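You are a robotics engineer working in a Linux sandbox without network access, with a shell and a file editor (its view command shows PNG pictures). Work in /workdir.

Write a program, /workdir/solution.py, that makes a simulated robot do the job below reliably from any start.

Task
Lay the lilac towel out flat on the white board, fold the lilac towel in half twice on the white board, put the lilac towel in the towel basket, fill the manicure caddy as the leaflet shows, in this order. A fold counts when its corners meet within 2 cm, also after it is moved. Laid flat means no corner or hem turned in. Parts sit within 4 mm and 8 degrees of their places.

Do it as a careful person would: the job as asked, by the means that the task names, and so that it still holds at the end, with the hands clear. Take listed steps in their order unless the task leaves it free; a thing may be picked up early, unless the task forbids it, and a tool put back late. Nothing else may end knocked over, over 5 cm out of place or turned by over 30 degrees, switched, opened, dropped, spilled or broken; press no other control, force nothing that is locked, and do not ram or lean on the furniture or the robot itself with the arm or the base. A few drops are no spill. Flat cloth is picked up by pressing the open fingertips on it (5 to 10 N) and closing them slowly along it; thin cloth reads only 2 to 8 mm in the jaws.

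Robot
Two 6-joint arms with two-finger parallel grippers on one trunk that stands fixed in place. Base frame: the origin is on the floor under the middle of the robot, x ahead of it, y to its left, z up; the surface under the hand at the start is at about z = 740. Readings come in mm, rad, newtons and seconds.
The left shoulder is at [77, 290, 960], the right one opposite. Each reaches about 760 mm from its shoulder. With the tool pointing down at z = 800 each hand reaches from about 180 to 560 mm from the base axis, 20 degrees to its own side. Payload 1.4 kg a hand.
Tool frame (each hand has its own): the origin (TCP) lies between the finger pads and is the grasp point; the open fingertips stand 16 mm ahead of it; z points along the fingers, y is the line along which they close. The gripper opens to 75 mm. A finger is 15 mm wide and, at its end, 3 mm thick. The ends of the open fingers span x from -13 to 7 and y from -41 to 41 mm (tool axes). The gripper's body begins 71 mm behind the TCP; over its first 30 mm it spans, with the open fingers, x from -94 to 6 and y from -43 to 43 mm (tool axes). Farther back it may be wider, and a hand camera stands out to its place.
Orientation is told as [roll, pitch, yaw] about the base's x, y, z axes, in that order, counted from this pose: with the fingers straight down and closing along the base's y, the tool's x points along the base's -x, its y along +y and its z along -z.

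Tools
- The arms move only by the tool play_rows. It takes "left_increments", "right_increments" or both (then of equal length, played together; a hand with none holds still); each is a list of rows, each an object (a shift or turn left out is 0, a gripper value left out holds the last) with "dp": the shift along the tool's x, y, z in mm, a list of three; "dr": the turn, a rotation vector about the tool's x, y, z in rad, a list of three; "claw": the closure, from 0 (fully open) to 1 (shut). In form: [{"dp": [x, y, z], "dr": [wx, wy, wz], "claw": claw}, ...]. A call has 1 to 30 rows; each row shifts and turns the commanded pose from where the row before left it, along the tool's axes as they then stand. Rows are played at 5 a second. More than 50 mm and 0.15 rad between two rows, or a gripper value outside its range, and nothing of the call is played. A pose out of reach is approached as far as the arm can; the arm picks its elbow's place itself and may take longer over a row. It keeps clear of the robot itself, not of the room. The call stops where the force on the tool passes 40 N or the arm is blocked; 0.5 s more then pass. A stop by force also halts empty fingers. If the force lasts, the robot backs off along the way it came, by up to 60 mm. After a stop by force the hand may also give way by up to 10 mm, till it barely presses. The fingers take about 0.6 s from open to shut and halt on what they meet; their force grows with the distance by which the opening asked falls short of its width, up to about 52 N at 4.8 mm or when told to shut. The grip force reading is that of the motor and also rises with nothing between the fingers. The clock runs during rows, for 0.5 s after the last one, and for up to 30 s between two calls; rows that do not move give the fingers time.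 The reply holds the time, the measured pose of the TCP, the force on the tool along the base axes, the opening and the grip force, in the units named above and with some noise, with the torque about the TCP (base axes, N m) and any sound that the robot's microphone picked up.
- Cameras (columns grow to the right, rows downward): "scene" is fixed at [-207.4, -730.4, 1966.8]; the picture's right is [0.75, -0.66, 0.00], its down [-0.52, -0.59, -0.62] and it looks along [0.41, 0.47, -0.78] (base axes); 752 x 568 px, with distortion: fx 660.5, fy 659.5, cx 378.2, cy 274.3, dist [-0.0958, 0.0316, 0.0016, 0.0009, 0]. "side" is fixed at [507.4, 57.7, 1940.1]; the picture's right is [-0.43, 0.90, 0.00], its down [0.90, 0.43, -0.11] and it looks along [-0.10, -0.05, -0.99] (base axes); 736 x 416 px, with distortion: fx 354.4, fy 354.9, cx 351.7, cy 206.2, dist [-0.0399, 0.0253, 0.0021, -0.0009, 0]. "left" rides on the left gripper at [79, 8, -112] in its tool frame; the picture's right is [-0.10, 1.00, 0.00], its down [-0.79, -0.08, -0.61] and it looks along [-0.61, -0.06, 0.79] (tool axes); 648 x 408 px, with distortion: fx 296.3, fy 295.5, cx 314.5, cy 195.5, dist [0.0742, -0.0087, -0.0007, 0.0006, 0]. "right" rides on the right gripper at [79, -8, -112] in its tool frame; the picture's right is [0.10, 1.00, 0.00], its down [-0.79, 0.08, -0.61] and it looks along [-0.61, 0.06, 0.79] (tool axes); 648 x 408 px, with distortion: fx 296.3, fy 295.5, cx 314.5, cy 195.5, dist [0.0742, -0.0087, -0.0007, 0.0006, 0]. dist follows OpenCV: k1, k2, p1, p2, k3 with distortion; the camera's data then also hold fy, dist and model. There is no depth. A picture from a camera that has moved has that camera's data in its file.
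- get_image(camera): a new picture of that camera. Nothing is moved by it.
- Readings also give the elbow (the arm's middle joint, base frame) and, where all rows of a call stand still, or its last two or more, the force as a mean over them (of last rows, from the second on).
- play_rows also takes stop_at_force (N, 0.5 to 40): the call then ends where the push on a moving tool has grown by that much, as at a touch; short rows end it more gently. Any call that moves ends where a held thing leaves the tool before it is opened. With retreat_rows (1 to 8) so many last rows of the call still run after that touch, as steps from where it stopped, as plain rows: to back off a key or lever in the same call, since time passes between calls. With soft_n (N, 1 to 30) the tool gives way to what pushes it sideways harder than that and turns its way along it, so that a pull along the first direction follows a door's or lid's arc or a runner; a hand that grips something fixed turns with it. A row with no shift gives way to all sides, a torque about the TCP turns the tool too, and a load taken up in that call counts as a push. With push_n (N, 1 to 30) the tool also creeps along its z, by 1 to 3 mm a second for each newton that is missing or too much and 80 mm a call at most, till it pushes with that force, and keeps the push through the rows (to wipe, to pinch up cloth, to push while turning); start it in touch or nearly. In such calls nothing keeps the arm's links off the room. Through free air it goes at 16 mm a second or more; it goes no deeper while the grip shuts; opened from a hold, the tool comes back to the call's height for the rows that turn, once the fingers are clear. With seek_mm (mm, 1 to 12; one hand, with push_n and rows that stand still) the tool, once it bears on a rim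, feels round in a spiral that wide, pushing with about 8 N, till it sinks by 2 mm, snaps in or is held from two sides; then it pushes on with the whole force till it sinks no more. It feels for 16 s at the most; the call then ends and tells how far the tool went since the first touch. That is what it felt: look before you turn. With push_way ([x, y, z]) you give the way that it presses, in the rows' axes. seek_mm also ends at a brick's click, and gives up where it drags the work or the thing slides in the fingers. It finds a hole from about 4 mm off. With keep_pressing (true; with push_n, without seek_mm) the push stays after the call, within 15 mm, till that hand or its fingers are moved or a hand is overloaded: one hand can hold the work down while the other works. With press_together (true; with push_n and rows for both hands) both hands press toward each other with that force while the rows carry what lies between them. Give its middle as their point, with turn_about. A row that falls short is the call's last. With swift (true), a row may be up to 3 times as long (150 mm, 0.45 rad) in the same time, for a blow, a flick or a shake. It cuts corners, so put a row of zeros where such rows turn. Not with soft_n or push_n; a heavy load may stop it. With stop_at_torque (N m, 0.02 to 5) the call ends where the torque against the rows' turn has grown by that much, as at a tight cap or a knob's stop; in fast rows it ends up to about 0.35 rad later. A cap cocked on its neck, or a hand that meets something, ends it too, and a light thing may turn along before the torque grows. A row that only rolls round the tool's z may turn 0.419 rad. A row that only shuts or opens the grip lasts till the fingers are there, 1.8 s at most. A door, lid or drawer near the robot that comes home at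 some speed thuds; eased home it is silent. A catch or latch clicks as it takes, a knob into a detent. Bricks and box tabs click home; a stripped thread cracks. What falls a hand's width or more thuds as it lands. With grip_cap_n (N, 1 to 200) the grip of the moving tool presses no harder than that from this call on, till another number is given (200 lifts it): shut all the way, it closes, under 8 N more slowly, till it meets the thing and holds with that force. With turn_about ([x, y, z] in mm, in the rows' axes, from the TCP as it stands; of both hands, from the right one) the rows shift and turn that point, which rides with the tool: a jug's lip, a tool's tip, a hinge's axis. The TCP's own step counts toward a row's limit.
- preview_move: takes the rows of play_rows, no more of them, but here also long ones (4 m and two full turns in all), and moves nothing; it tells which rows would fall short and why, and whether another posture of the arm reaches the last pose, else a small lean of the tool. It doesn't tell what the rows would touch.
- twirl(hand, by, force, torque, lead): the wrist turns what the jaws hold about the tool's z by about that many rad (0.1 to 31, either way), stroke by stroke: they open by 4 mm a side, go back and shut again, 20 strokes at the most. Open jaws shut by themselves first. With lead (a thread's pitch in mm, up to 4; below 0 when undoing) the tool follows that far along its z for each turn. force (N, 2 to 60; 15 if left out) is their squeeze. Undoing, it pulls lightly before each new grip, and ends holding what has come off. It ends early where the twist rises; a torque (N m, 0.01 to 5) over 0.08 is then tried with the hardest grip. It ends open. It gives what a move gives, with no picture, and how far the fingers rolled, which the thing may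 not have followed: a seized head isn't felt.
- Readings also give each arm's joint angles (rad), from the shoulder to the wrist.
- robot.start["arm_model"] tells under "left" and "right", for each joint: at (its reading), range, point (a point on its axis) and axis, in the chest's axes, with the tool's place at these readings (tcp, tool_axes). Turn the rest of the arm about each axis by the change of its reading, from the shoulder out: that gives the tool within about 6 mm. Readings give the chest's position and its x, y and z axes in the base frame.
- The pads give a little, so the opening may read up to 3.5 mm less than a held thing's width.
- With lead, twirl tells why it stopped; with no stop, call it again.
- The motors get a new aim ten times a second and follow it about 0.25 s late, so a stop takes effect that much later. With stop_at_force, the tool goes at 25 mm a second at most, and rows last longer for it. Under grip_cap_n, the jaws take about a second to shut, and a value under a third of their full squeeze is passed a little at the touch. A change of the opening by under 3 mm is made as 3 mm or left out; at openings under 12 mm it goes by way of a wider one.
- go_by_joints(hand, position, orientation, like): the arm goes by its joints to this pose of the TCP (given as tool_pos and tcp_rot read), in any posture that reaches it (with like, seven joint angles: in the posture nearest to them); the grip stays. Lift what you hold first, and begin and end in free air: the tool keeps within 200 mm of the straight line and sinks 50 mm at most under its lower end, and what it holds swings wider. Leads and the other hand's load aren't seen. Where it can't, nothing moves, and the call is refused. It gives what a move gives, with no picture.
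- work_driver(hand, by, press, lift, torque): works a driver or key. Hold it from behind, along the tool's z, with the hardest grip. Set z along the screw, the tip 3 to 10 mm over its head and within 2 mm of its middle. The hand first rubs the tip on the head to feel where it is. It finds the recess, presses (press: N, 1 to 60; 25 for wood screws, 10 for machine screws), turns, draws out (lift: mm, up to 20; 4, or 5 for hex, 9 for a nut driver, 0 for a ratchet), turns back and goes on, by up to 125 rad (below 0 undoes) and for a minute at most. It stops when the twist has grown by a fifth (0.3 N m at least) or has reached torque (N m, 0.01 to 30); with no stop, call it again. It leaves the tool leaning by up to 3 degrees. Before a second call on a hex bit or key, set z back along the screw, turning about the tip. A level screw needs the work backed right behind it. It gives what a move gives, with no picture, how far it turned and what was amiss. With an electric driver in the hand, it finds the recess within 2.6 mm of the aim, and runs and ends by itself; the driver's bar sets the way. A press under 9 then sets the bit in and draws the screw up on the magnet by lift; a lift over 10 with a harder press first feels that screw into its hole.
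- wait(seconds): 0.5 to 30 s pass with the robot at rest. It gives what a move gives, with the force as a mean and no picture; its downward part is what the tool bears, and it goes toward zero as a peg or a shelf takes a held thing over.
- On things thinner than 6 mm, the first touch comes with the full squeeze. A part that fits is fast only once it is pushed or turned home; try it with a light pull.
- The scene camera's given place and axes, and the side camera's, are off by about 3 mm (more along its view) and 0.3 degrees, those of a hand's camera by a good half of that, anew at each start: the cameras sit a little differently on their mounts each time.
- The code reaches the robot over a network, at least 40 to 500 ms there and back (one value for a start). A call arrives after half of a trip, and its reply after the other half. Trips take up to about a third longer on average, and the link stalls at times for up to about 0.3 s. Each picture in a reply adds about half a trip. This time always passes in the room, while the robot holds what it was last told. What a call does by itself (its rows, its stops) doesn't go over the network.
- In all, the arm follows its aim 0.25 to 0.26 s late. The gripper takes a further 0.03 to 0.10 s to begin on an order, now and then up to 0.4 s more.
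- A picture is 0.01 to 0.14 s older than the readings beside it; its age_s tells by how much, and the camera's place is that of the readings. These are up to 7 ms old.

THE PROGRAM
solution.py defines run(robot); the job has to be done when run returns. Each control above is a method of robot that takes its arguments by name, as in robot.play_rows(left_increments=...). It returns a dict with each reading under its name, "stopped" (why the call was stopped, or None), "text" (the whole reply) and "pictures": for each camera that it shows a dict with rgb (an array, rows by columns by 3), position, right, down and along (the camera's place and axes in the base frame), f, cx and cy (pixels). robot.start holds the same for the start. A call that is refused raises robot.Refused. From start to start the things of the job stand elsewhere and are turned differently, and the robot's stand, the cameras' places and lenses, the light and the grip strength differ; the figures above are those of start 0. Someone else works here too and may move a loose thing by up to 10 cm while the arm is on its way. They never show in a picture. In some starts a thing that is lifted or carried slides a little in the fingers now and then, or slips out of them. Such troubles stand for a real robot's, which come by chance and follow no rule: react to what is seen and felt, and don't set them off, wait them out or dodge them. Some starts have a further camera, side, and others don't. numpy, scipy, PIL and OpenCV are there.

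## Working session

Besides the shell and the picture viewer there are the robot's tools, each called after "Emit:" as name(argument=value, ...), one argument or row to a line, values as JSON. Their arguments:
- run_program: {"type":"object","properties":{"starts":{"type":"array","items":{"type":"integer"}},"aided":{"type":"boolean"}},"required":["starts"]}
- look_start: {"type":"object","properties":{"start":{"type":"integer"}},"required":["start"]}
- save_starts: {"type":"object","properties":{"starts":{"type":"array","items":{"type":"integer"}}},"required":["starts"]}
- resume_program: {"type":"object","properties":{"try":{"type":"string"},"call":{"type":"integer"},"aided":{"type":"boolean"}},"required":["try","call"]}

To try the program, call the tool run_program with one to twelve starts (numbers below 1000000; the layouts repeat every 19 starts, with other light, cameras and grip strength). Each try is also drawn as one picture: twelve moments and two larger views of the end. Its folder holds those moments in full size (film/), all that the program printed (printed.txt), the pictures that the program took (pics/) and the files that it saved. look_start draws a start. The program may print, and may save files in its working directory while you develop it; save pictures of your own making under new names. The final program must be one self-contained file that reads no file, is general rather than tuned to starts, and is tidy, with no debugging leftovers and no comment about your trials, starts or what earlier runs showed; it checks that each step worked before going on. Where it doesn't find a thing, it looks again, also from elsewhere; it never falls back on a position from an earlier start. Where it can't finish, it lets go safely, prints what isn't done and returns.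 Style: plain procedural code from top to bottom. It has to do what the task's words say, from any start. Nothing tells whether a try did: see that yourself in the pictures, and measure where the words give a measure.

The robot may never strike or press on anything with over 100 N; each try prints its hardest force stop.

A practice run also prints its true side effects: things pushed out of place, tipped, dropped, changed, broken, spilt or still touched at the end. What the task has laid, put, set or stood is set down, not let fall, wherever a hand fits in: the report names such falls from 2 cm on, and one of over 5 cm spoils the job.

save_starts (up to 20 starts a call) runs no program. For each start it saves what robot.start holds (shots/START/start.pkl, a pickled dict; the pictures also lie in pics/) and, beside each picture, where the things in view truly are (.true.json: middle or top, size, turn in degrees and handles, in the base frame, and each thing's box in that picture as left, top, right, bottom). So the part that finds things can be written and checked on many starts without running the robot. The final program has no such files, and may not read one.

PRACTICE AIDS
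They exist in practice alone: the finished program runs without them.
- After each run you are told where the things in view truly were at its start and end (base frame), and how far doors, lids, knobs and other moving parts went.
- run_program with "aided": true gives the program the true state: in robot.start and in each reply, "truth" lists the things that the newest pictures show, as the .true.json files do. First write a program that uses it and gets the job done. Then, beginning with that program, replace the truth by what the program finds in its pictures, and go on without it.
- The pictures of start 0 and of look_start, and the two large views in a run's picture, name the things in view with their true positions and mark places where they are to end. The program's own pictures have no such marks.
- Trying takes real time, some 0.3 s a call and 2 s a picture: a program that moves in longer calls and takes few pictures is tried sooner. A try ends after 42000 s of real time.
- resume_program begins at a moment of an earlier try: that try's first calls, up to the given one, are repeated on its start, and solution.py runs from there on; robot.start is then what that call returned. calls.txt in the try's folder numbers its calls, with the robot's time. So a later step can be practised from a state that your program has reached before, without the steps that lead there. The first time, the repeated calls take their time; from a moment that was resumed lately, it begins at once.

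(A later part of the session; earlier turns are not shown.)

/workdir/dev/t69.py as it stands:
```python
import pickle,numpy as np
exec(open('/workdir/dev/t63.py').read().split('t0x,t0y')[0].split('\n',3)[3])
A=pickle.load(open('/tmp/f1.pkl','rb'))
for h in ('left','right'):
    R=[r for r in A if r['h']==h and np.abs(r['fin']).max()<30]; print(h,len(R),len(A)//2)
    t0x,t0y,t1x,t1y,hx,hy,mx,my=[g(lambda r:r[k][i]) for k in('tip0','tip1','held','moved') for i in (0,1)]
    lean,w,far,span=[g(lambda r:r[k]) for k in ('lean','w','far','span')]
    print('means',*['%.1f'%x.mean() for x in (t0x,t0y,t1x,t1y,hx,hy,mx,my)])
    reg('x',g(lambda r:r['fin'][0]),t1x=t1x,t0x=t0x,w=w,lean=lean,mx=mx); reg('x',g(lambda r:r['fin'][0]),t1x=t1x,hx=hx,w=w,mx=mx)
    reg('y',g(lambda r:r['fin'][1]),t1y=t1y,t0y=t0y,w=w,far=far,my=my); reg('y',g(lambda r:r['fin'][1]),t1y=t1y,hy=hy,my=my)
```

Emit:
run_program(
  starts=[175,177,180,181,183,184,185,190,191,193,195,197],
  aided=true,
)

```text
start 175: the program ran to its end; ended at 301 s after 122 calls; force stops 0; side effects: none; picture: runs/030_start175/film.png
truly, at the start (base frame, mm): lilac towel middle [429.0, 81.0, 763.0], its own corners [[354.0, 160.0, 748.0], [344.0, 32.0, 748.0], [505.0, 41.0, 748.0], [441.0, 168.0, 748.0]], 31% lying open; white board top [387.0, 80.0, 744.0], turned -89.0 degrees; towel basket top [334.0, -305.0, 745.0], turned -86.0 degrees; manicure caddy middle [436.0, 485.0, 753.0], turned 89.0 degrees; base coat bottle middle [243.0, 426.0, 780.0], turned -90.0 degrees; red lacquer bottle middle [229.0, 583.0, 776.0], turned -81.0 degrees; plum lacquer bottle middle [243.0, 369.0, 780.0], turned -90.0 degrees; top coat bottle middle [269.0, 516.0, 780.0], turned 107.0 degrees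; remover bottle middle [314.0, 380.0, 789.0], turned -90.0 degrees; cuticle oil bottle middle [314.0, 530.0, 785.0], turned -90.0 degrees; hand cream pot middle [327.0, 445.0, 771.0], turned 149.0 degrees; bottle tray middle [280.0, 455.0, 744.0], turned -90.0 degrees; white board middle [387.0, 80.0, 742.0], turned -89.0 degrees; towel basket middle [334.0, -305.0, 762.0], turned -86.0 degrees
truly, at the end (base frame, mm): lilac towel middle [308.0, -305.0, 763.0], its own corners [[386.0, -231.0, 762.0], [304.0, -256.0, 757.0], [384.0, -230.0, 748.0], [400.0, -242.0, 763.0]], 25% lying open; white board top [387.0, 80.0, 744.0], turned -89.0 degrees; towel basket top [334.0, -305.0, 745.0], turned -86.0 degrees; manicure caddy middle [436.0, 485.0, 753.0], turned 89.0 degrees; base coat bottle middle [243.0, 426.0, 780.0], turned -90.0 degrees; red lacquer bottle middle [229.0, 583.0, 776.0], turned -81.0 degrees; plum lacquer bottle middle [243.0, 369.0, 780.0], turned -90.0 degrees; top coat bottle middle [269.0, 516.0, 780.0], turned 107.0 degrees; remover bottle middle [314.0, 380.0, 789.0], turned -90.0 degrees; cuticle oil bottle middle [314.0, 530.0, 785.0], turned -90.0 degrees; hand cream pot middle [327.0, 445.0, 771.0], turned 149.0 degrees; towel basket middle [334.0, -305.0, 762.0], turned -86.0 degrees; bottle tray middle [280.0, 455.0, 744.0], turned -90.0 degrees; white board middle [387.0, 80.0, 742.0], turned -89.0 degrees

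start 177: the program ran to its end; ended at 270 s after 124 calls; force stops 0; side effects: none; picture: runs/030_start177/film.png
truly, at the start (base frame, mm): lilac towel middle [410.0, -21.0, 763.0], its own corners [[335.0, 58.0, 748.0], [325.0, -70.0, 748.0], [486.0, -61.0, 748.0], [422.0, 66.0, 748.0]], 31% lying open; white board top [368.0, -22.0, 744.0], turned -89.0 degrees; towel basket top [343.0, -398.0, 745.0], turned -89.0 degrees; manicure caddy middle [499.0, 412.0, 753.0], turned -91.0 degrees; base coat bottle middle [243.0, 326.0, 780.0], turned -90.0 degrees; red lacquer bottle middle [243.0, 440.0, 780.0], turned -90.0 degrees; plum lacquer bottle middle [243.0, 269.0, 780.0], turned -90.0 degrees; top coat bottle middle [243.0, 383.0, 780.0], turned -90.0 degrees; remover bottle middle [314.0, 280.0, 789.0], turned -90.0 degrees; cuticle oil bottle middle [314.0, 430.0, 785.0], turned -90.0 degrees; hand cream pot middle [314.0, 355.0, 771.0], turned -90.0 degrees; white board middle [368.0, -22.0, 742.0], turned -89.0 degrees; bottle tray middle [280.0, 355.0, 744.0], turned -90.0 degrees; manicure leaflet middle [690.0, 248.0, 873.0], turned -88.0 degrees; towel basket middle [343.0, -398.0, 762.0], turned -89.0 degrees
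truly, at the end (base frame, mm): lilac towel middle [359.0, -388.0, 758.0], its own corners [[287.0, -469.0, 763.0], [340.0, -495.0, 748.0], [284.0, -463.0, 748.0], [281.0, -464.0, 755.0]], 28% lying open; white board top [368.0, -22.0, 744.0], turned -89.0 degrees; towel basket top [343.0, -398.0, 745.0], turned -89.0 degrees; manicure caddy middle [499.0, 412.0, 753.0], turned -91.0 degrees; base coat bottle middle [243.0, 326.0, 780.0], turned -90.0 degrees; red lacquer bottle middle [243.0, 440.0, 780.0], turned -90.0 degrees; plum lacquer bottle middle [243.0, 269.0, 780.0], turned -90.0 degrees; top coat bottle middle [243.0, 383.0, 780.0], turned -90.0 degrees; remover bottle middle [314.0, 280.0, 789.0], turned -90.0 degrees; cuticle oil bottle middle [314.0, 430.0, 785.0], turned -90.0 degrees; hand cream pot middle [314.0, 355.0, 771.0], turned -90.0 degrees; towel basket middle [343.0, -398.0, 762.0], turned -89.0 degrees; bottle tray middle [280.0, 355.0, 744.0], turned -90.0 degrees; white board middle [368.0, -22.0, 742.0], turned -89.0 degrees; manicure leaflet middle [690.0, 248.0, 873.0], turned -88.0 degrees

start 180: the program ran to its end; ended at 293 s after 122 calls; force stops 0; side effects: none; picture: runs/030_start180/film.png
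truly, at the start (base frame, mm): lilac towel middle [411.0, 32.0, 763.0], its own corners [[336.0, 110.0, 748.0], [326.0, -18.0, 748.0], [487.0, -8.0, 748.0], [422.0, 119.0, 748.0]], 31% lying open; white board top [369.0, 31.0, 744.0], turned -88.0 degrees; towel basket top [331.0, -347.0, 745.0], turned -86.0 degrees; manicure caddy middle [484.0, 443.0, 753.0], turned -84.0 degrees; base coat bottle middle [191.0, 385.0, 776.0], turned -140.0 degrees; red lacquer bottle middle [269.0, 534.0, 776.0], turned 61.0 degrees; plum lacquer bottle middle [243.0, 319.0, 780.0], turned -90.0 degrees; top coat bottle middle [261.0, 465.0, 780.0], turned -42.0 degrees; remover bottle middle [314.0, 330.0, 789.0], turned -90.0 degrees; cuticle oil bottle middle [314.0, 480.0, 785.0], turned -90.0 degrees; hand cream pot middle [314.0, 405.0, 771.0], turned -90.0 degrees; bottle tray middle [280.0, 405.0, 744.0], turned -90.0 degrees; white board middle [369.0, 31.0, 742.0], turned -88.0 degrees; towel basket middle [331.0, -347.0, 762.0], turned -86.0 degrees
truly, at the end (base frame, mm): lilac towel middle [311.0, -345.0, 762.0], its own corners [[382.0, -279.0, 760.0], [313.0, -263.0, 748.0], [380.0, -267.0, 748.0], [399.0, -273.0, 760.0]], 25% lying open; white board top [369.0, 31.0, 744.0], turned -88.0 degrees; towel basket top [332.0, -347.0, 745.0], turned -86.0 degrees; manicure caddy middle [484.0, 443.0, 753.0], turned -84.0 degrees; base coat bottle middle [191.0, 385.0, 776.0], turned -140.0 degrees; red lacquer bottle middle [269.0, 534.0, 776.0], turned 61.0 degrees; plum lacquer bottle middle [243.0, 319.0, 780.0], turned -90.0 degrees; top coat bottle middle [261.0, 465.0, 780.0], turned -42.0 degrees; remover bottle middle [314.0, 330.0, 789.0], turned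 -90.0 degrees; cuticle oil bottle middle [314.0, 480.0, 785.0], turned -90.0 degrees; hand cream pot middle [314.0, 405.0, 771.0], turned -90.0 degrees; towel basket middle [332.0, -347.0, 762.0], turned -86.0 degrees; bottle tray middle [280.0, 405.0, 744.0], turned -90.0 degrees; white board middle [369.0, 31.0, 742.0], turned -88.0 degrees; manicure leaflet middle [715.0, 289.0, 873.0], turned -93.0 degrees

start 181: the program ran to its end; ended at 306 s after 124 calls; force stops 0; side effects: none; picture: runs/030_start181/film.png
truly, at the start (base frame, mm): lilac towel middle [418.0, -63.0, 763.0], its own corners [[352.0, 23.0, 748.0], [328.0, -103.0, 748.0], [489.0, -111.0, 748.0], [439.0, 23.0, 748.0]], 32% lying open; white board top [376.0, -59.0, 744.0], turned -95.0 degrees; towel basket top [350.0, -435.0, 745.0], turned -90.0 degrees; manicure caddy middle [506.0, 326.0, 753.0], turned -100.0 degrees; base coat bottle middle [191.0, 377.0, 776.0], turned -135.0 degrees; red lacquer bottle middle [226.0, 290.0, 780.0], turned 101.0 degrees; plum lacquer bottle middle [243.0, 219.0, 780.0], turned -90.0 degrees; top coat bottle middle [250.0, 369.0, 780.0], turned -110.0 degrees; remover bottle middle [314.0, 230.0, 789.0], turned -90.0 degrees; cuticle oil bottle middle [305.0, 397.0, 785.0], turned -64.0 degrees; hand cream pot middle [314.0, 305.0, 771.0], turned -90.0 degrees; white board middle [376.0, -59.0, 742.0], turned -95.0 degrees; bottle tray middle [280.0, 305.0, 744.0], turned -90.0 degrees; towel basket middle [350.0, -435.0, 762.0], turned -90.0 degrees; manicure leaflet middle [738.0, 205.0, 873.0], turned -88.0 degrees
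truly, at the end (base frame, mm): lilac towel middle [376.0, -433.0, 759.0], its own corners [[308.0, -506.0, 769.0], [301.0, -492.0, 748.0], [289.0, -493.0, 753.0], [291.0, -501.0, 766.0]], 27% lying open; white board top [376.0, -59.0, 744.0], turned -95.0 degrees; towel basket top [350.0, -435.0, 745.0], turned -90.0 degrees; manicure caddy middle [506.0, 326.0, 753.0], turned -100.0 degrees; base coat bottle middle [191.0, 377.0, 776.0], turned -135.0 degrees; red lacquer bottle middle [226.0, 290.0, 780.0], turned 101.0 degrees; plum lacquer bottle middle [243.0, 219.0, 780.0], turned -90.0 degrees; top coat bottle middle [250.0, 369.0, 780.0], turned -110.0 degrees; remover bottle middle [314.0, 230.0, 789.0], turned -90.0 degrees; cuticle oil bottle middle [305.0, 397.0, 785.0], turned -64.0 degrees; hand cream pot middle [314.0, 305.0, 771.0], turned -90.0 degrees; towel basket middle [350.0, -435.0, 762.0], turned -90.0 degrees; bottle tray middle [280.0, 305.0, 744.0], turned -90.0 degrees

start 183: the program ran to its end; ended at 336 s after 142 calls; force stops 0; side effects: none; picture: runs/030_start183/film.png
truly, at the start (base frame, mm): lilac towel middle [513.0, -53.0, 763.0], its own corners [[437.0, 25.0, 748.0], [428.0, -103.0, 748.0], [589.0, -93.0, 748.0], [524.0, 34.0, 748.0]], 32% lying open; white board top [471.0, -54.0, 744.0], turned -88.0 degrees; towel basket top [442.0, -452.0, 745.0], turned -92.0 degrees; manicure caddy middle [579.0, 328.0, 753.0], turned 10.0 degrees; base coat bottle middle [291.0, 299.0, 776.0], turned 155.0 degrees; red lacquer bottle middle [362.0, 358.0, 780.0], turned -14.0 degrees; plum lacquer bottle middle [407.0, 375.0, 780.0], turned 11.0 degrees; top coat bottle middle [290.0, 412.0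, 776.0], turned -108.0 degrees; remover bottle middle [414.0, 230.0, 789.0], turned -90.0 degrees; cuticle oil bottle middle [289.0, 238.0, 781.0], turned 99.0 degrees; hand cream pot middle [414.0, 305.0, 771.0], turned -90.0 degrees; white board middle [471.0, -54.0, 742.0], turned -88.0 degrees; bottle tray middle [381.0, 305.0, 744.0], turned -90.0 degrees; towel basket middle [442.0, -452.0, 762.0], turned -92.0 degrees
truly, at the end (base frame, mm): lilac towel middle [470.0, -454.0, 760.0], its own corners [[387.0, -516.0, 771.0], [381.0, -515.0, 762.0], [394.0, -504.0, 757.0], [393.0, -517.0, 778.0]], 26% lying open; white board top [471.0, -54.0, 744.0], turned -88.0 degrees; towel basket top [442.0, -452.0, 745.0], turned -92.0 degrees; manicure caddy middle [579.0, 328.0, 753.0], turned 10.0 degrees; base coat bottle middle [291.0, 299.0, 776.0], turned 155.0 degrees; red lacquer bottle middle [362.0, 358.0, 780.0], turned -14.0 degrees; plum lacquer bottle middle [407.0, 375.0, 780.0], turned 11.0 degrees; top coat bottle middle [290.0, 412.0, 776.0], turned -108.0 degrees; remover bottle middle [414.0, 230.0, 789.0], turned -90.0 degrees; cuticle oil bottle middle [289.0, 238.0, 781.0], turned 99.0 degrees; hand cream pot middle [414.0, 305.0, 771.0], turned -90.0 degrees; towel basket middle [442.0, -452.0, 762.0], turned -92.0 degrees; bottle tray middle [381.0, 305.0, 744.0], turned -90.0 degrees

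start 184: the program ran to its end; ended at 294 s after 121 calls; force stops 0; side effects: none; picture: runs/030_start184/film.png
truly, at the start (base frame, mm): lilac towel middle [430.0, -9.0, 763.0], its own corners [[355.0, 69.0, 748.0], [345.0, -59.0, 748.0], [506.0, -49.0, 748.0], [441.0, 78.0, 748.0]], 31% lying open; white board top [388.0, -10.0, 744.0], turned -88.0 degrees; towel basket top [323.0, -389.0, 745.0], turned -91.0 degrees; manicure caddy middle [498.0, 423.0, 753.0], turned 83.0 degrees; base coat bottle middle [191.0, 249.0, 776.0], turned 126.0 degrees; red lacquer bottle middle [243.0, 440.0, 780.0], turned -90.0 degrees; plum lacquer bottle middle [243.0, 269.0, 780.0], turned -90.0 degrees; top coat bottle middle [243.0, 383.0, 780.0], turned -90.0 degrees; remover bottle middle [314.0, 280.0, 789.0], turned -90.0 degrees; cuticle oil bottle middle [314.0, 430.0, 785.0], turned -90.0 degrees; hand cream pot middle [314.0, 355.0, 771.0], turned -90.0 degrees; bottle tray middle [280.0, 355.0, 744.0], turned -90.0 degrees; white board middle [388.0, -10.0, 742.0], turned -88.0 degrees; manicure leaflet middle [709.0, 305.0, 873.0], turned -94.0 degrees; towel basket middle [323.0, -389.0, 762.0], turned -91.0 degrees
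truly, at the end (base frame, mm): lilac towel middle [297.0, -384.0, 762.0], its own corners [[374.0, -321.0, 760.0], [296.0, -304.0, 748.0], [371.0, -314.0, 748.0], [390.0, -316.0, 761.0]], 25% lying open; white board top [388.0, -10.0, 744.0], turned -88.0 degrees; towel basket top [323.0, -389.0, 745.0], turned -91.0 degrees; manicure caddy middle [498.0, 423.0, 753.0], turned 83.0 degrees; base coat bottle middle [191.0, 249.0, 776.0], turned 126.0 degrees; red lacquer bottle middle [243.0, 440.0, 780.0], turned -90.0 degrees; plum lacquer bottle middle [243.0, 269.0, 780.0], turned -90.0 degrees; top coat bottle middle [243.0, 383.0, 780.0], turned -90.0 degrees; remover bottle middle [314.0, 280.0, 789.0], turned -90.0 degrees; cuticle oil bottle middle [314.0, 430.0, 785.0], turned -90.0 degrees; hand cream pot middle [314.0, 355.0, 771.0], turned -90.0 degrees; towel basket middle [323.0, -389.0, 762.0], turned -91.0 degrees; bottle tray middle [280.0, 355.0, 744.0], turned -90.0 degrees; white board middle [388.0, -10.0, 742.0], turned -88.0 degrees; manicure leaflet middle [709.0, 305.0, 873.0], turned -94.0 degrees

start 185: the program ran to its end; ended at 281 s after 118 calls; force stops 0; side effects: none; picture: runs/030_start185/film.png
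truly, at the start (base frame, mm): lilac towel middle [518.0, -62.0, 763.0], its own corners [[449.0, 23.0, 748.0], [428.0, -104.0, 748.0], [590.0, -109.0, 748.0], [536.0, 24.0, 748.0]], 32% lying open; white board top [475.0, -59.0, 744.0], turned -93.0 degrees; towel basket top [450.0, -435.0, 745.0], turned -90.0 degrees; manicure caddy middle [555.0, 358.0, 753.0], turned 83.0 degrees; base coat bottle middle [359.0, 400.0, 780.0], turned -40.0 degrees; red lacquer bottle middle [291.0, 231.0, 776.0], turned -41.0 degrees; plum lacquer bottle middle [343.0, 219.0, 780.0], turned -90.0 degrees; top coat bottle middle [449.0, 432.0, 776.0], turned 43.0 degrees; remover bottle middle [342.0, 301.0, 789.0], turned -53.0 degrees; cuticle oil bottle middle [414.0, 380.0, 785.0], turned -90.0 degrees; hand cream pot middle [414.0, 305.0, 771.0], turned -90.0 degrees; bottle tray middle [380.0, 305.0, 744.0], turned -90.0 degrees; white board middle [475.0, -59.0, 742.0], turned -93.0 degrees; towel basket middle [450.0, -435.0, 762.0], turned -90.0 degrees
truly, at the end (base frame, mm): lilac towel middle [477.0, -430.0, 757.0], its own corners [[400.0, -494.0, 767.0], [401.0, -501.0, 748.0], [397.0, -499.0, 754.0], [393.0, -491.0, 762.0]], 27% lying open; white board top [475.0, -59.0, 744.0], turned -93.0 degrees; towel basket top [450.0, -435.0, 745.0], turned -90.0 degrees; manicure caddy middle [555.0, 358.0, 753.0], turned 83.0 degrees; base coat bottle middle [359.0, 400.0, 780.0], turned -40.0 degrees; red lacquer bottle middle [291.0, 231.0, 776.0], turned -41.0 degrees; plum lacquer bottle middle [343.0, 219.0, 780.0], turned -90.0 degrees; top coat bottle middle [449.0, 432.0, 776.0], turned 43.0 degrees; remover bottle middle [342.0, 301.0, 789.0], turned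 -53.0 degrees; cuticle oil bottle middle [414.0, 380.0, 785.0], turned -90.0 degrees; hand cream pot middle [414.0, 305.0, 771.0], turned -90.0 degrees; towel basket middle [450.0, -435.0, 762.0], turned -90.0 degrees; bottle tray middle [380.0, 305.0, 744.0], turned -90.0 degrees; white board middle [475.0, -59.0, 742.0], turned -93.0 degrees

start 190: the program ran to its end; ended at 316 s after 127 calls; force stops 0; side effects: none; picture: runs/030_start190/film.png
truly, at the start (base frame, mm): lilac towel middle [522.0, -68.0, 763.0], its own corners [[450.0, 14.0, 748.0], [434.0, -114.0, 748.0], [596.0, -112.0, 748.0], [537.0, 18.0, 748.0]], 31% lying open; white board top [480.0, -68.0, 744.0], turned -91.0 degrees; towel basket top [441.0, -447.0, 745.0], turned -94.0 degrees; manicure caddy middle [568.0, 299.0, 753.0], turned -86.0 degrees; base coat bottle middle [343.0, 276.0, 780.0], turned -90.0 degrees; red lacquer bottle middle [323.0, 384.0, 780.0], turned 168.0 degrees; plum lacquer bottle middle [291.0, 256.0, 776.0], turned -20.0 degrees; top coat bottle middle [390.0, 433.0, 776.0], turned 117.0 degrees; remover bottle middle [414.0, 230.0, 789.0], turned -90.0 degrees; cuticle oil bottle middle [397.0, 367.0, 785.0], turned 113.0 degrees; hand cream pot middle [414.0, 305.0, 771.0], turned -90.0 degrees; bottle tray middle [380.0, 305.0, 744.0], turned -90.0 degrees; white board middle [480.0, -68.0, 742.0], turned -91.0 degrees; towel basket middle [441.0, -447.0, 762.0], turned -94.0 degrees
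truly, at the end (base frame, mm): lilac towel middle [469.0, -446.0, 760.0], its own corners [[395.0, -515.0, 769.0], [393.0, -509.0, 748.0], [392.0, -516.0, 754.0], [390.0, -513.0, 761.0]], 25% lying open; white board top [480.0, -68.0, 744.0], turned -91.0 degrees; towel basket top [440.0, -447.0, 745.0], turned -94.0 degrees; manicure caddy middle [568.0, 299.0, 753.0], turned -86.0 degrees; base coat bottle middle [343.0, 276.0, 780.0], turned -90.0 degrees; red lacquer bottle middle [323.0, 384.0, 780.0], turned 168.0 degrees; plum lacquer bottle middle [291.0, 256.0, 776.0], turned -20.0 degrees; top coat bottle middle [390.0, 433.0, 776.0], turned 117.0 degrees; remover bottle middle [414.0, 230.0, 789.0], turned -90.0 degrees; cuticle oil bottle middle [397.0, 367.0, 785.0], turned 113.0 degrees; hand cream pot middle [414.0, 305.0, 771.0], turned -90.0 degrees; towel basket middle [440.0, -447.0, 762.0], turned -94.0 degrees; bottle tray middle [380.0, 305.0, 744.0], turned -90.0 degrees

start 191: the program ran to its end; ended at 287 s after 118 calls; force stops 0; side effects: none; picture: runs/030_start191/film.png
truly, at the start (base frame, mm): lilac towel middle [448.0, -27.0, 763.0], its own corners [[374.0, 53.0, 748.0], [361.0, -75.0, 748.0], [522.0, -69.0, 748.0], [461.0, 60.0, 748.0]], 31% lying open; white board top [405.0, -27.0, 744.0], turned -90.0 degrees; towel basket top [371.0, -391.0, 745.0], turned -92.0 degrees; manicure caddy middle [530.0, 380.0, 753.0], turned -172.0 degrees; base coat bottle middle [293.0, 326.0, 780.0], turned -90.0 degrees; red lacquer bottle middle [293.0, 440.0, 780.0], turned -90.0 degrees; plum lacquer bottle middle [293.0, 269.0, 780.0], turned -90.0 degrees; top coat bottle middle [241.0, 402.0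, 776.0], turned 34.0 degrees; remover bottle middle [364.0, 280.0, 789.0], turned -90.0 degrees; cuticle oil bottle middle [342.0, 447.0, 785.0], turned 130.0 degrees; hand cream pot middle [364.0, 355.0, 771.0], turned -90.0 degrees; bottle tray middle [330.0, 355.0, 744.0], turned -90.0 degrees; white board middle [405.0, -27.0, 742.0], turned -90.0 degrees; towel basket middle [371.0, -391.0, 762.0], turned -92.0 degrees
truly, at the end (base frame, mm): lilac towel middle [399.0, -386.0, 759.0], its own corners [[315.0, -448.0, 773.0], [318.0, -443.0, 748.0], [314.0, -448.0, 754.0], [307.0, -440.0, 760.0]], 26% lying open; white board top [405.0, -27.0, 744.0], turned -90.0 degrees; towel basket top [371.0, -391.0, 745.0], turned -92.0 degrees; manicure caddy middle [530.0, 380.0, 753.0], turned -172.0 degrees; base coat bottle middle [293.0, 326.0, 780.0], turned -90.0 degrees; red lacquer bottle middle [293.0, 440.0, 780.0], turned -90.0 degrees; plum lacquer bottle middle [293.0, 269.0, 780.0], turned -90.0 degrees; top coat bottle middle [241.0, 402.0, 776.0], turned 34.0 degrees; remover bottle middle [364.0, 280.0, 789.0], turned -90.0 degrees; cuticle oil bottle middle [342.0, 447.0, 785.0], turned 130.0 degrees; hand cream pot middle [364.0, 355.0, 771.0], turned -90.0 degrees; towel basket middle [371.0, -391.0, 762.0], turned -92.0 degrees; bottle tray middle [330.0, 355.0, 744.0], turned -90.0 degrees; white board middle [405.0, -27.0, 742.0], turned -90.0 degrees

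start 193: the program ran to its end; ended at 314 s after 121 calls; force stops 0; side effects: none; picture: runs/030_start193/film.png
truly, at the start (base frame, mm): lilac towel middle [573.0, -79.0, 763.0], its own corners [[499.0, 2.0, 748.0], [486.0, -127.0, 748.0], [648.0, -121.0, 748.0], [586.0, 8.0, 748.0]], 31% lying open; white board top [531.0, -79.0, 744.0], turned -90.0 degrees; towel basket top [483.0, -445.0, 745.0], turned -94.0 degrees; manicure caddy middle [627.0, 321.0, 753.0], turned -83.0 degrees; base coat bottle middle [393.0, 276.0, 780.0], turned -90.0 degrees; red lacquer bottle middle [382.0, 378.0, 780.0], turned 76.0 degrees; plum lacquer bottle middle [393.0, 219.0, 780.0], turned -90.0 degrees; top coat bottle middle [341.0, 229.0, 776.0], turned -116.0 degrees; remover bottle middle [464.0, 230.0, 789.0], turned -90.0 degrees; cuticle oil bottle middle [464.0, 380.0, 785.0], turned -90.0 degrees; hand cream pot middle [455.0, 301.0, 771.0], turned -100.0 degrees; bottle tray middle [430.0, 305.0, 744.0], turned -90.0 degrees; white board middle [531.0, -79.0, 742.0], turned -90.0 degrees; towel basket middle [483.0, -445.0, 762.0], turned -94.0 degrees
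truly, at the end (base frame, mm): lilac towel middle [510.0, -448.0, 757.0], its own corners [[424.0, -505.0, 766.0], [423.0, -499.0, 749.0], [424.0, -502.0, 754.0], [411.0, -494.0, 766.0]], 26% lying open; white board top [531.0, -79.0, 744.0], turned -90.0 degrees; towel basket top [483.0, -445.0, 745.0], turned -94.0 degrees; manicure caddy middle [627.0, 321.0, 753.0], turned -83.0 degrees; base coat bottle middle [393.0, 276.0, 780.0], turned -90.0 degrees; red lacquer bottle middle [382.0, 378.0, 780.0], turned 76.0 degrees; plum lacquer bottle middle [393.0, 219.0, 780.0], turned -90.0 degrees; top coat bottle middle [341.0, 229.0, 776.0], turned -116.0 degrees; remover bottle middle [464.0, 230.0, 789.0], turned -90.0 degrees; cuticle oil bottle middle [464.0, 380.0, 785.0], turned -90.0 degrees; hand cream pot middle [455.0, 301.0, 771.0], turned -100.0 degrees; towel basket middle [483.0, -445.0, 762.0], turned -94.0 degrees; bottle tray middle [430.0, 305.0, 744.0], turned -90.0 degrees; white board middle [531.0, -79.0, 742.0], turned -90.0 degrees

start 195: the program ran to its end; ended at 357 s after 152 calls; force stops 0; side effects: none; picture: runs/030_start195/film.png
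truly, at the start (base frame, mm): lilac towel middle [538.0, -16.0, 763.0], its own corners [[464.0, 64.0, 748.0], [452.0, -65.0, 748.0], [613.0, -57.0, 748.0], [550.0, 71.0, 748.0]], 31% lying open; white board top [496.0, -16.0, 744.0], turned -89.0 degrees; towel basket top [433.0, -405.0, 745.0], turned -92.0 degrees; manicure caddy middle [569.0, 372.0, 753.0], turned -78.0 degrees; base coat bottle middle [347.0, 372.0, 780.0], turned -98.0 degrees; red lacquer bottle middle [290.0, 369.0, 776.0], turned -26.0 degrees; plum lacquer bottle middle [293.0, 229.0, 776.0], turned -88.0 degrees; top coat bottle middle [335.0, 279.0, 780.0], turned 42.0 degrees; remover bottle middle [414.0, 280.0, 789.0], turned -90.0 degrees; cuticle oil bottle middle [423.0, 416.0, 785.0], turned 45.0 degrees; hand cream pot middle [414.0, 355.0, 771.0], turned -90.0 degrees; bottle tray middle [380.0, 355.0, 744.0], turned -90.0 degrees; white board middle [496.0, -16.0, 742.0], turned -89.0 degrees; towel basket middle [433.0, -405.0, 762.0], turned -92.0 degrees
truly, at the end (base frame, mm): lilac towel middle [536.0, -8.0, 755.0], its own corners [[420.0, 111.0, 748.0], [581.0, -190.0, 748.0], [581.0, -195.0, 758.0], [459.0, 120.0, 748.0]], 42% lying open; white board top [496.0, -16.0, 744.0], turned -89.0 degrees; towel basket top [433.0, -405.0, 745.0], turned -92.0 degrees; manicure caddy middle [569.0, 372.0, 753.0], turned -78.0 degrees; base coat bottle middle [347.0, 372.0, 780.0], turned -98.0 degrees; red lacquer bottle middle [290.0, 369.0, 776.0], turned -26.0 degrees; plum lacquer bottle middle [293.0, 229.0, 776.0], turned -88.0 degrees; top coat bottle middle [335.0, 279.0, 780.0], turned 42.0 degrees; remover bottle middle [414.0, 280.0, 789.0], turned -90.0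 degrees; hand cream pot middle [414.0, 355.0, 771.0], turned -90.0 degrees; white board middle [496.0, -16.0, 742.0], turned -89.0 degrees; manicure leaflet middle [841.0, 251.0, 873.0], turned -79.0 degrees; towel basket middle [433.0, -405.0, 762.0], turned -92.0 degrees; bottle tray middle [380.0, 355.0, 744.0], turned -90.0 degrees

start 197: the program ran to its end; ended at 276 s after 122 calls; force stops 0; side effects: none; picture: runs/030_start197/film.png
truly, at the start (base frame, mm): lilac towel middle [507.0, 34.0, 763.0], its own corners [[433.0, 114.0, 748.0], [421.0, -14.0, 748.0], [582.0, -8.0, 748.0], [520.0, 121.0, 748.0]], 31% lying open; white board top [465.0, 34.0, 744.0], turned -90.0 degrees; towel basket top [429.0, -352.0, 745.0], turned -96.0 degrees; manicure caddy middle [569.0, 476.0, 753.0], turned -65.0 degrees; base coat bottle middle [305.0, 278.0, 776.0], turned -97.0 degrees; red lacquer bottle middle [289.0, 498.0, 776.0], turned 81.0 degrees; plum lacquer bottle middle [343.0, 319.0, 780.0], turned -90.0 degrees; top coat bottle middle [343.0, 433.0, 780.0], turned -90.0 degrees; remover bottle middle [414.0, 330.0, 789.0], turned -90.0 degrees; cuticle oil bottle middle [414.0, 480.0, 785.0], turned -90.0 degrees; hand cream pot middle [427.0, 419.0, 771.0], turned -23.0 degrees; white board middle [465.0, 34.0, 742.0], turned -90.0 degrees; bottle tray middle [381.0, 405.0, 744.0], turned -90.0 degrees; towel basket middle [429.0, -352.0, 762.0], turned -96.0 degrees
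truly, at the end (base frame, mm): lilac towel middle [445.0, -350.0, 758.0], its own corners [[361.0, -411.0, 770.0], [387.0, -428.0, 748.0], [347.0, -404.0, 754.0], [350.0, -403.0, 763.0]], 25% lying open; white board top [465.0, 34.0, 744.0], turned -90.0 degrees; towel basket top [429.0, -352.0, 745.0], turned -96.0 degrees; manicure caddy middle [569.0, 476.0, 753.0], turned -65.0 degrees; base coat bottle middle [305.0, 278.0, 776.0], turned -97.0 degrees; red lacquer bottle middle [289.0, 498.0, 776.0], turned 81.0 degrees; plum lacquer bottle middle [343.0, 319.0, 780.0], turned -90.0 degrees; top coat bottle middle [343.0, 433.0, 780.0], turned -90.0 degrees; remover bottle middle [414.0, 330.0, 789.0], turned -90.0 degrees; cuticle oil bottle middle [414.0, 480.0, 785.0], turned -90.0 degrees; hand cream pot middle [427.0, 419.0, 771.0], turned -23.0 degrees; towel basket middle [429.0, -352.0, 762.0], turned -96.0 degrees; bottle tray middle [381.0, 405.0, 744.0], turned -90.0 degrees; white board middle [465.0, 34.0, 742.0], turned -90.0 degrees
```

```bash
cd /workdir; for k in 175 177 180 181 183 184 185 190 191 193 195 197; do echo == $k; grep -E "STACK|in_basket|stopped|reach" runs/030_start$k/res.txt | sed 's/ *t=\([0-9]*\)+[0-9]*/ \1/; s/box.*//; s/pairs.*//' | cut -c1-150; done; python3 dev/t80.py 2>&1 | grep ^030 | cut -c1-170; python3 dev/t68.py 30 > /dev/null; python3 dev/t69.py | grep -E "^left|^right|mean" | cut -c1-60; python3 dev/t62.py 30 | cut -c1-150
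```

```text
== 175
STACK 17 [[-1, -4], [-13, -6], [-3, 9]] [3, 8, 24, 23]
STACK 97 [[18, -82], [4, -97], [17, -84]] [12, 3, 18, 17] 
  in_basket #118-120 293 (True, {'area': 1.0}, '
== 177
STACK 14 [[-4, -8], [-6, -9], [-3, 6]] [3, 9, 20, 21]
STACK 66 [[-44, -47], [-44, -50], [-38, -45]] [3, 3, 10, 18] 
  in_basket #116-122 254 (False, {'area': 1.51, 'size': 1.66, 'long': 1.0, 'blunt': 1.46, 'bent': 3.33, 'turned': 1.27, 'off': 0.96}, '
== 180
STACK 16 [[-1, -8], [-14, 3], [-10, -10]] [3, 8, 22, 23]
STACK 86 [[-12, -66], [-24, -67], [-20, -84]] [3, 3, 15, 15] 
  in_basket #118-120 286 (True, {}, '
== 181
STACK 18 [[-4, -9], [0, -7], [1, 9]] [3, 8, 21, 22]
STACK 23 [[0, -12], [8, -10], [14, 6]] [3, 8, 21, 24] 
  in_basket #120-122 297 (True, {}, '
== 183
STACK 13 [[1, -5], [0, -3], [-2, 8]] [3, 9, 15, 21]
STACK 17 [[9, -14], [11, -9], [13, -3]] [12, 17, 26, 33] 
  in_basket #138-140 328 (True, {}, '
== 184
STACK 15 [[1, -8], [-4, -13], [-9, 2]] [3, 8, 22, 22]
STACK 94 [[-16, -74], [-20, -93], [-23, -76]] [3, 3, 16, 15] 
  in_basket #117-119 286 (True, {}, '
== 185
STACK 17 [[-1, -6], [-11, -10], [-8, 7]] [3, 8, 15, 21]
STACK 12 [[-2, -4], [-11, -7], [-7, 0]] [3, 9, 17, 22] 
  in_basket #114-116 274 (True, {}, '
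== 190
STACK 14 [[-1, -5], [-4, -6], [-6, 8]] [3, 8, 15, 21]
STACK 7 [[7, -2], [4, -3], [6, 1]] [3, 9, 16, 24] 
  in_basket #119-125 297 (False, {'bent': 1.52, 'turned': 0.93, 'off': 1.01}, '
== 191
STACK 17 [[2, -5], [-4, -10], [0, 7]] [3, 9, 15, 20]
STACK 11 [[5, -4], [-3, -11], [5, -3]] [3, 9, 15, 28] 
  in_basket #114-116 279 (True, {}, '
== 193
STACK 19 [[4, -1], [1, -6], [3, 13]] [3, 9, 20, 21]
STACK 17 [[3, 1], [-3, -13], [6, 2]] [4, 9, 21, 21] 
  in_basket #117-119 306 (True, {'off': 0.93}, '
== 195
cloth stopped Late()
== 197
STACK 16 [[-3, -8], [-6, -1], [-8, 8]] [3, 8, 17, 22]
STACK 46 [[-21, -42], [-22, -39], [-15, -27]] [3, 9, 18, 25] 
  in_basket #118-120 268 (True, {}, '
030_start175 w51 pre 18 held 15 down 88 post 97 | x  -6 -10   4 -10 y 36 35 32 23 | held x -13  -6  -4 -10 z  1  8 22 27 w 8 | end z 12  3 17 18
030_start177 w51 pre 15 held 10 down 58 post 67 | x  -5 -12 -11   3 y 37 33 30 33 | held x -15  -5  -9  -5 z -12  4 24 23 w 8 | end z  3  3 10 18
030_start180 w51 pre 17 held 13 down 73 post 87 | x  -4 -11   1 -12 y 38 36 22 26 | held x -16  -6  -6 -11 z -8  5 19 23 w 8 | end z  3  3 15 15
030_start181 w50 pre 19 held 13 down 17 post 23 | x  -3 -12   7  -9 y 32 27 31 31 | held x  -2  -3  -2  -8 z -5  8 17 24 w 8 | end z  3  8 24 21
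030_start183 w51 pre 14 held 11 down 14 post 17 | x  -7 -11  -9   3 y 31 30 30 27 | held x -15  -9  -8  -7 z -7 10 17 21 w 7 | end z 12 17 26 33
030_start184 w50 pre 15 held 12 down 77 post 95 | x  -3 -12  -0 -14 y 35 36 26 31 | held x -16  -7  -7 -14 z -10  7 22 31 w 7 | end z  3  3 15 16
030_start185 w50 pre 17 held  9 down 15 post 13 | x  -5 -11 -14   3 y 36 35 26 27 | held x -13  -5  -7  -7 z -10  0 14 18 w 7 | end z  3  9 17 22
030_start190 w50 pre 14 held  9 down 10 post  7 | x  -5 -11 -11   4 y 35 33 29 27 | held x -13  -6  -9  -6 z -3  8 19 22 w 8 | end z  3  9 16 24
030_start191 w50 pre 17 held  9 down 16 post 11 | x  -4  -9 -14   4 y 34 35 29 32 | held x -14  -8  -9  -6 z -3  7 21 20 w 7 | end z  3  9 15 28
030_start193 w50 pre 19 held  9 down 13 post 17 | x  -8 -10 -14   4 y 26 30 27 29 | held x  -6  -7 -12  -5 z  1  7 28 19 w 7 | end z  4  9 21 21
030_start197 w51 pre 17 held 23 down 29 post 47 | x  -4 -12  -4   6 y 37 33 30 27 | held x -28  -8  -9  -6 z -30 14 21 21 w 7 | end z  3  9 18 25
left 12 12
means 31.1 -19.1 -36.9 -29.9 -2.3 14.0 -0.3 0.3
x mean 4.0 sd 3.3 -> 2.6 {'t1x': '1.48+-0.84 (sd 1.6)', 't0x
x mean 4.0 sd 3.3 -> 2.0 {'t1x': '0.38+-0.38 (sd 1.6)', 'hx'
y mean -15.1 sd 2.9 -> 3.2 {'t1y': '0.24+-0.57 (sd 2.0)', 't
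y mean -15.1 sd 2.9 -> 2.8 {'t1y': '0.67+-0.43 (sd 2.0)', 'h
right 12 12
means 31.5 -19.3 -40.3 -8.3 -2.9 15.1 0.1 0.1
x mean -2.2 sd 2.6 -> 2.9 {'t1x': '0.28+-0.55 (sd 2.2)', 't0
x mean -2.2 sd 2.6 -> 1.5 {'t1x': '0.61+-0.22 (sd 2.2)', 'hx
y mean 6.6 sd 2.8 -> 2.4 {'t1y': '0.83+-0.71 (sd 2.1)', 't0y
y mean 6.6 sd 2.8 -> 1.6 {'t1y': '0.78+-0.22 (sd 2.1)', 'hy'
```

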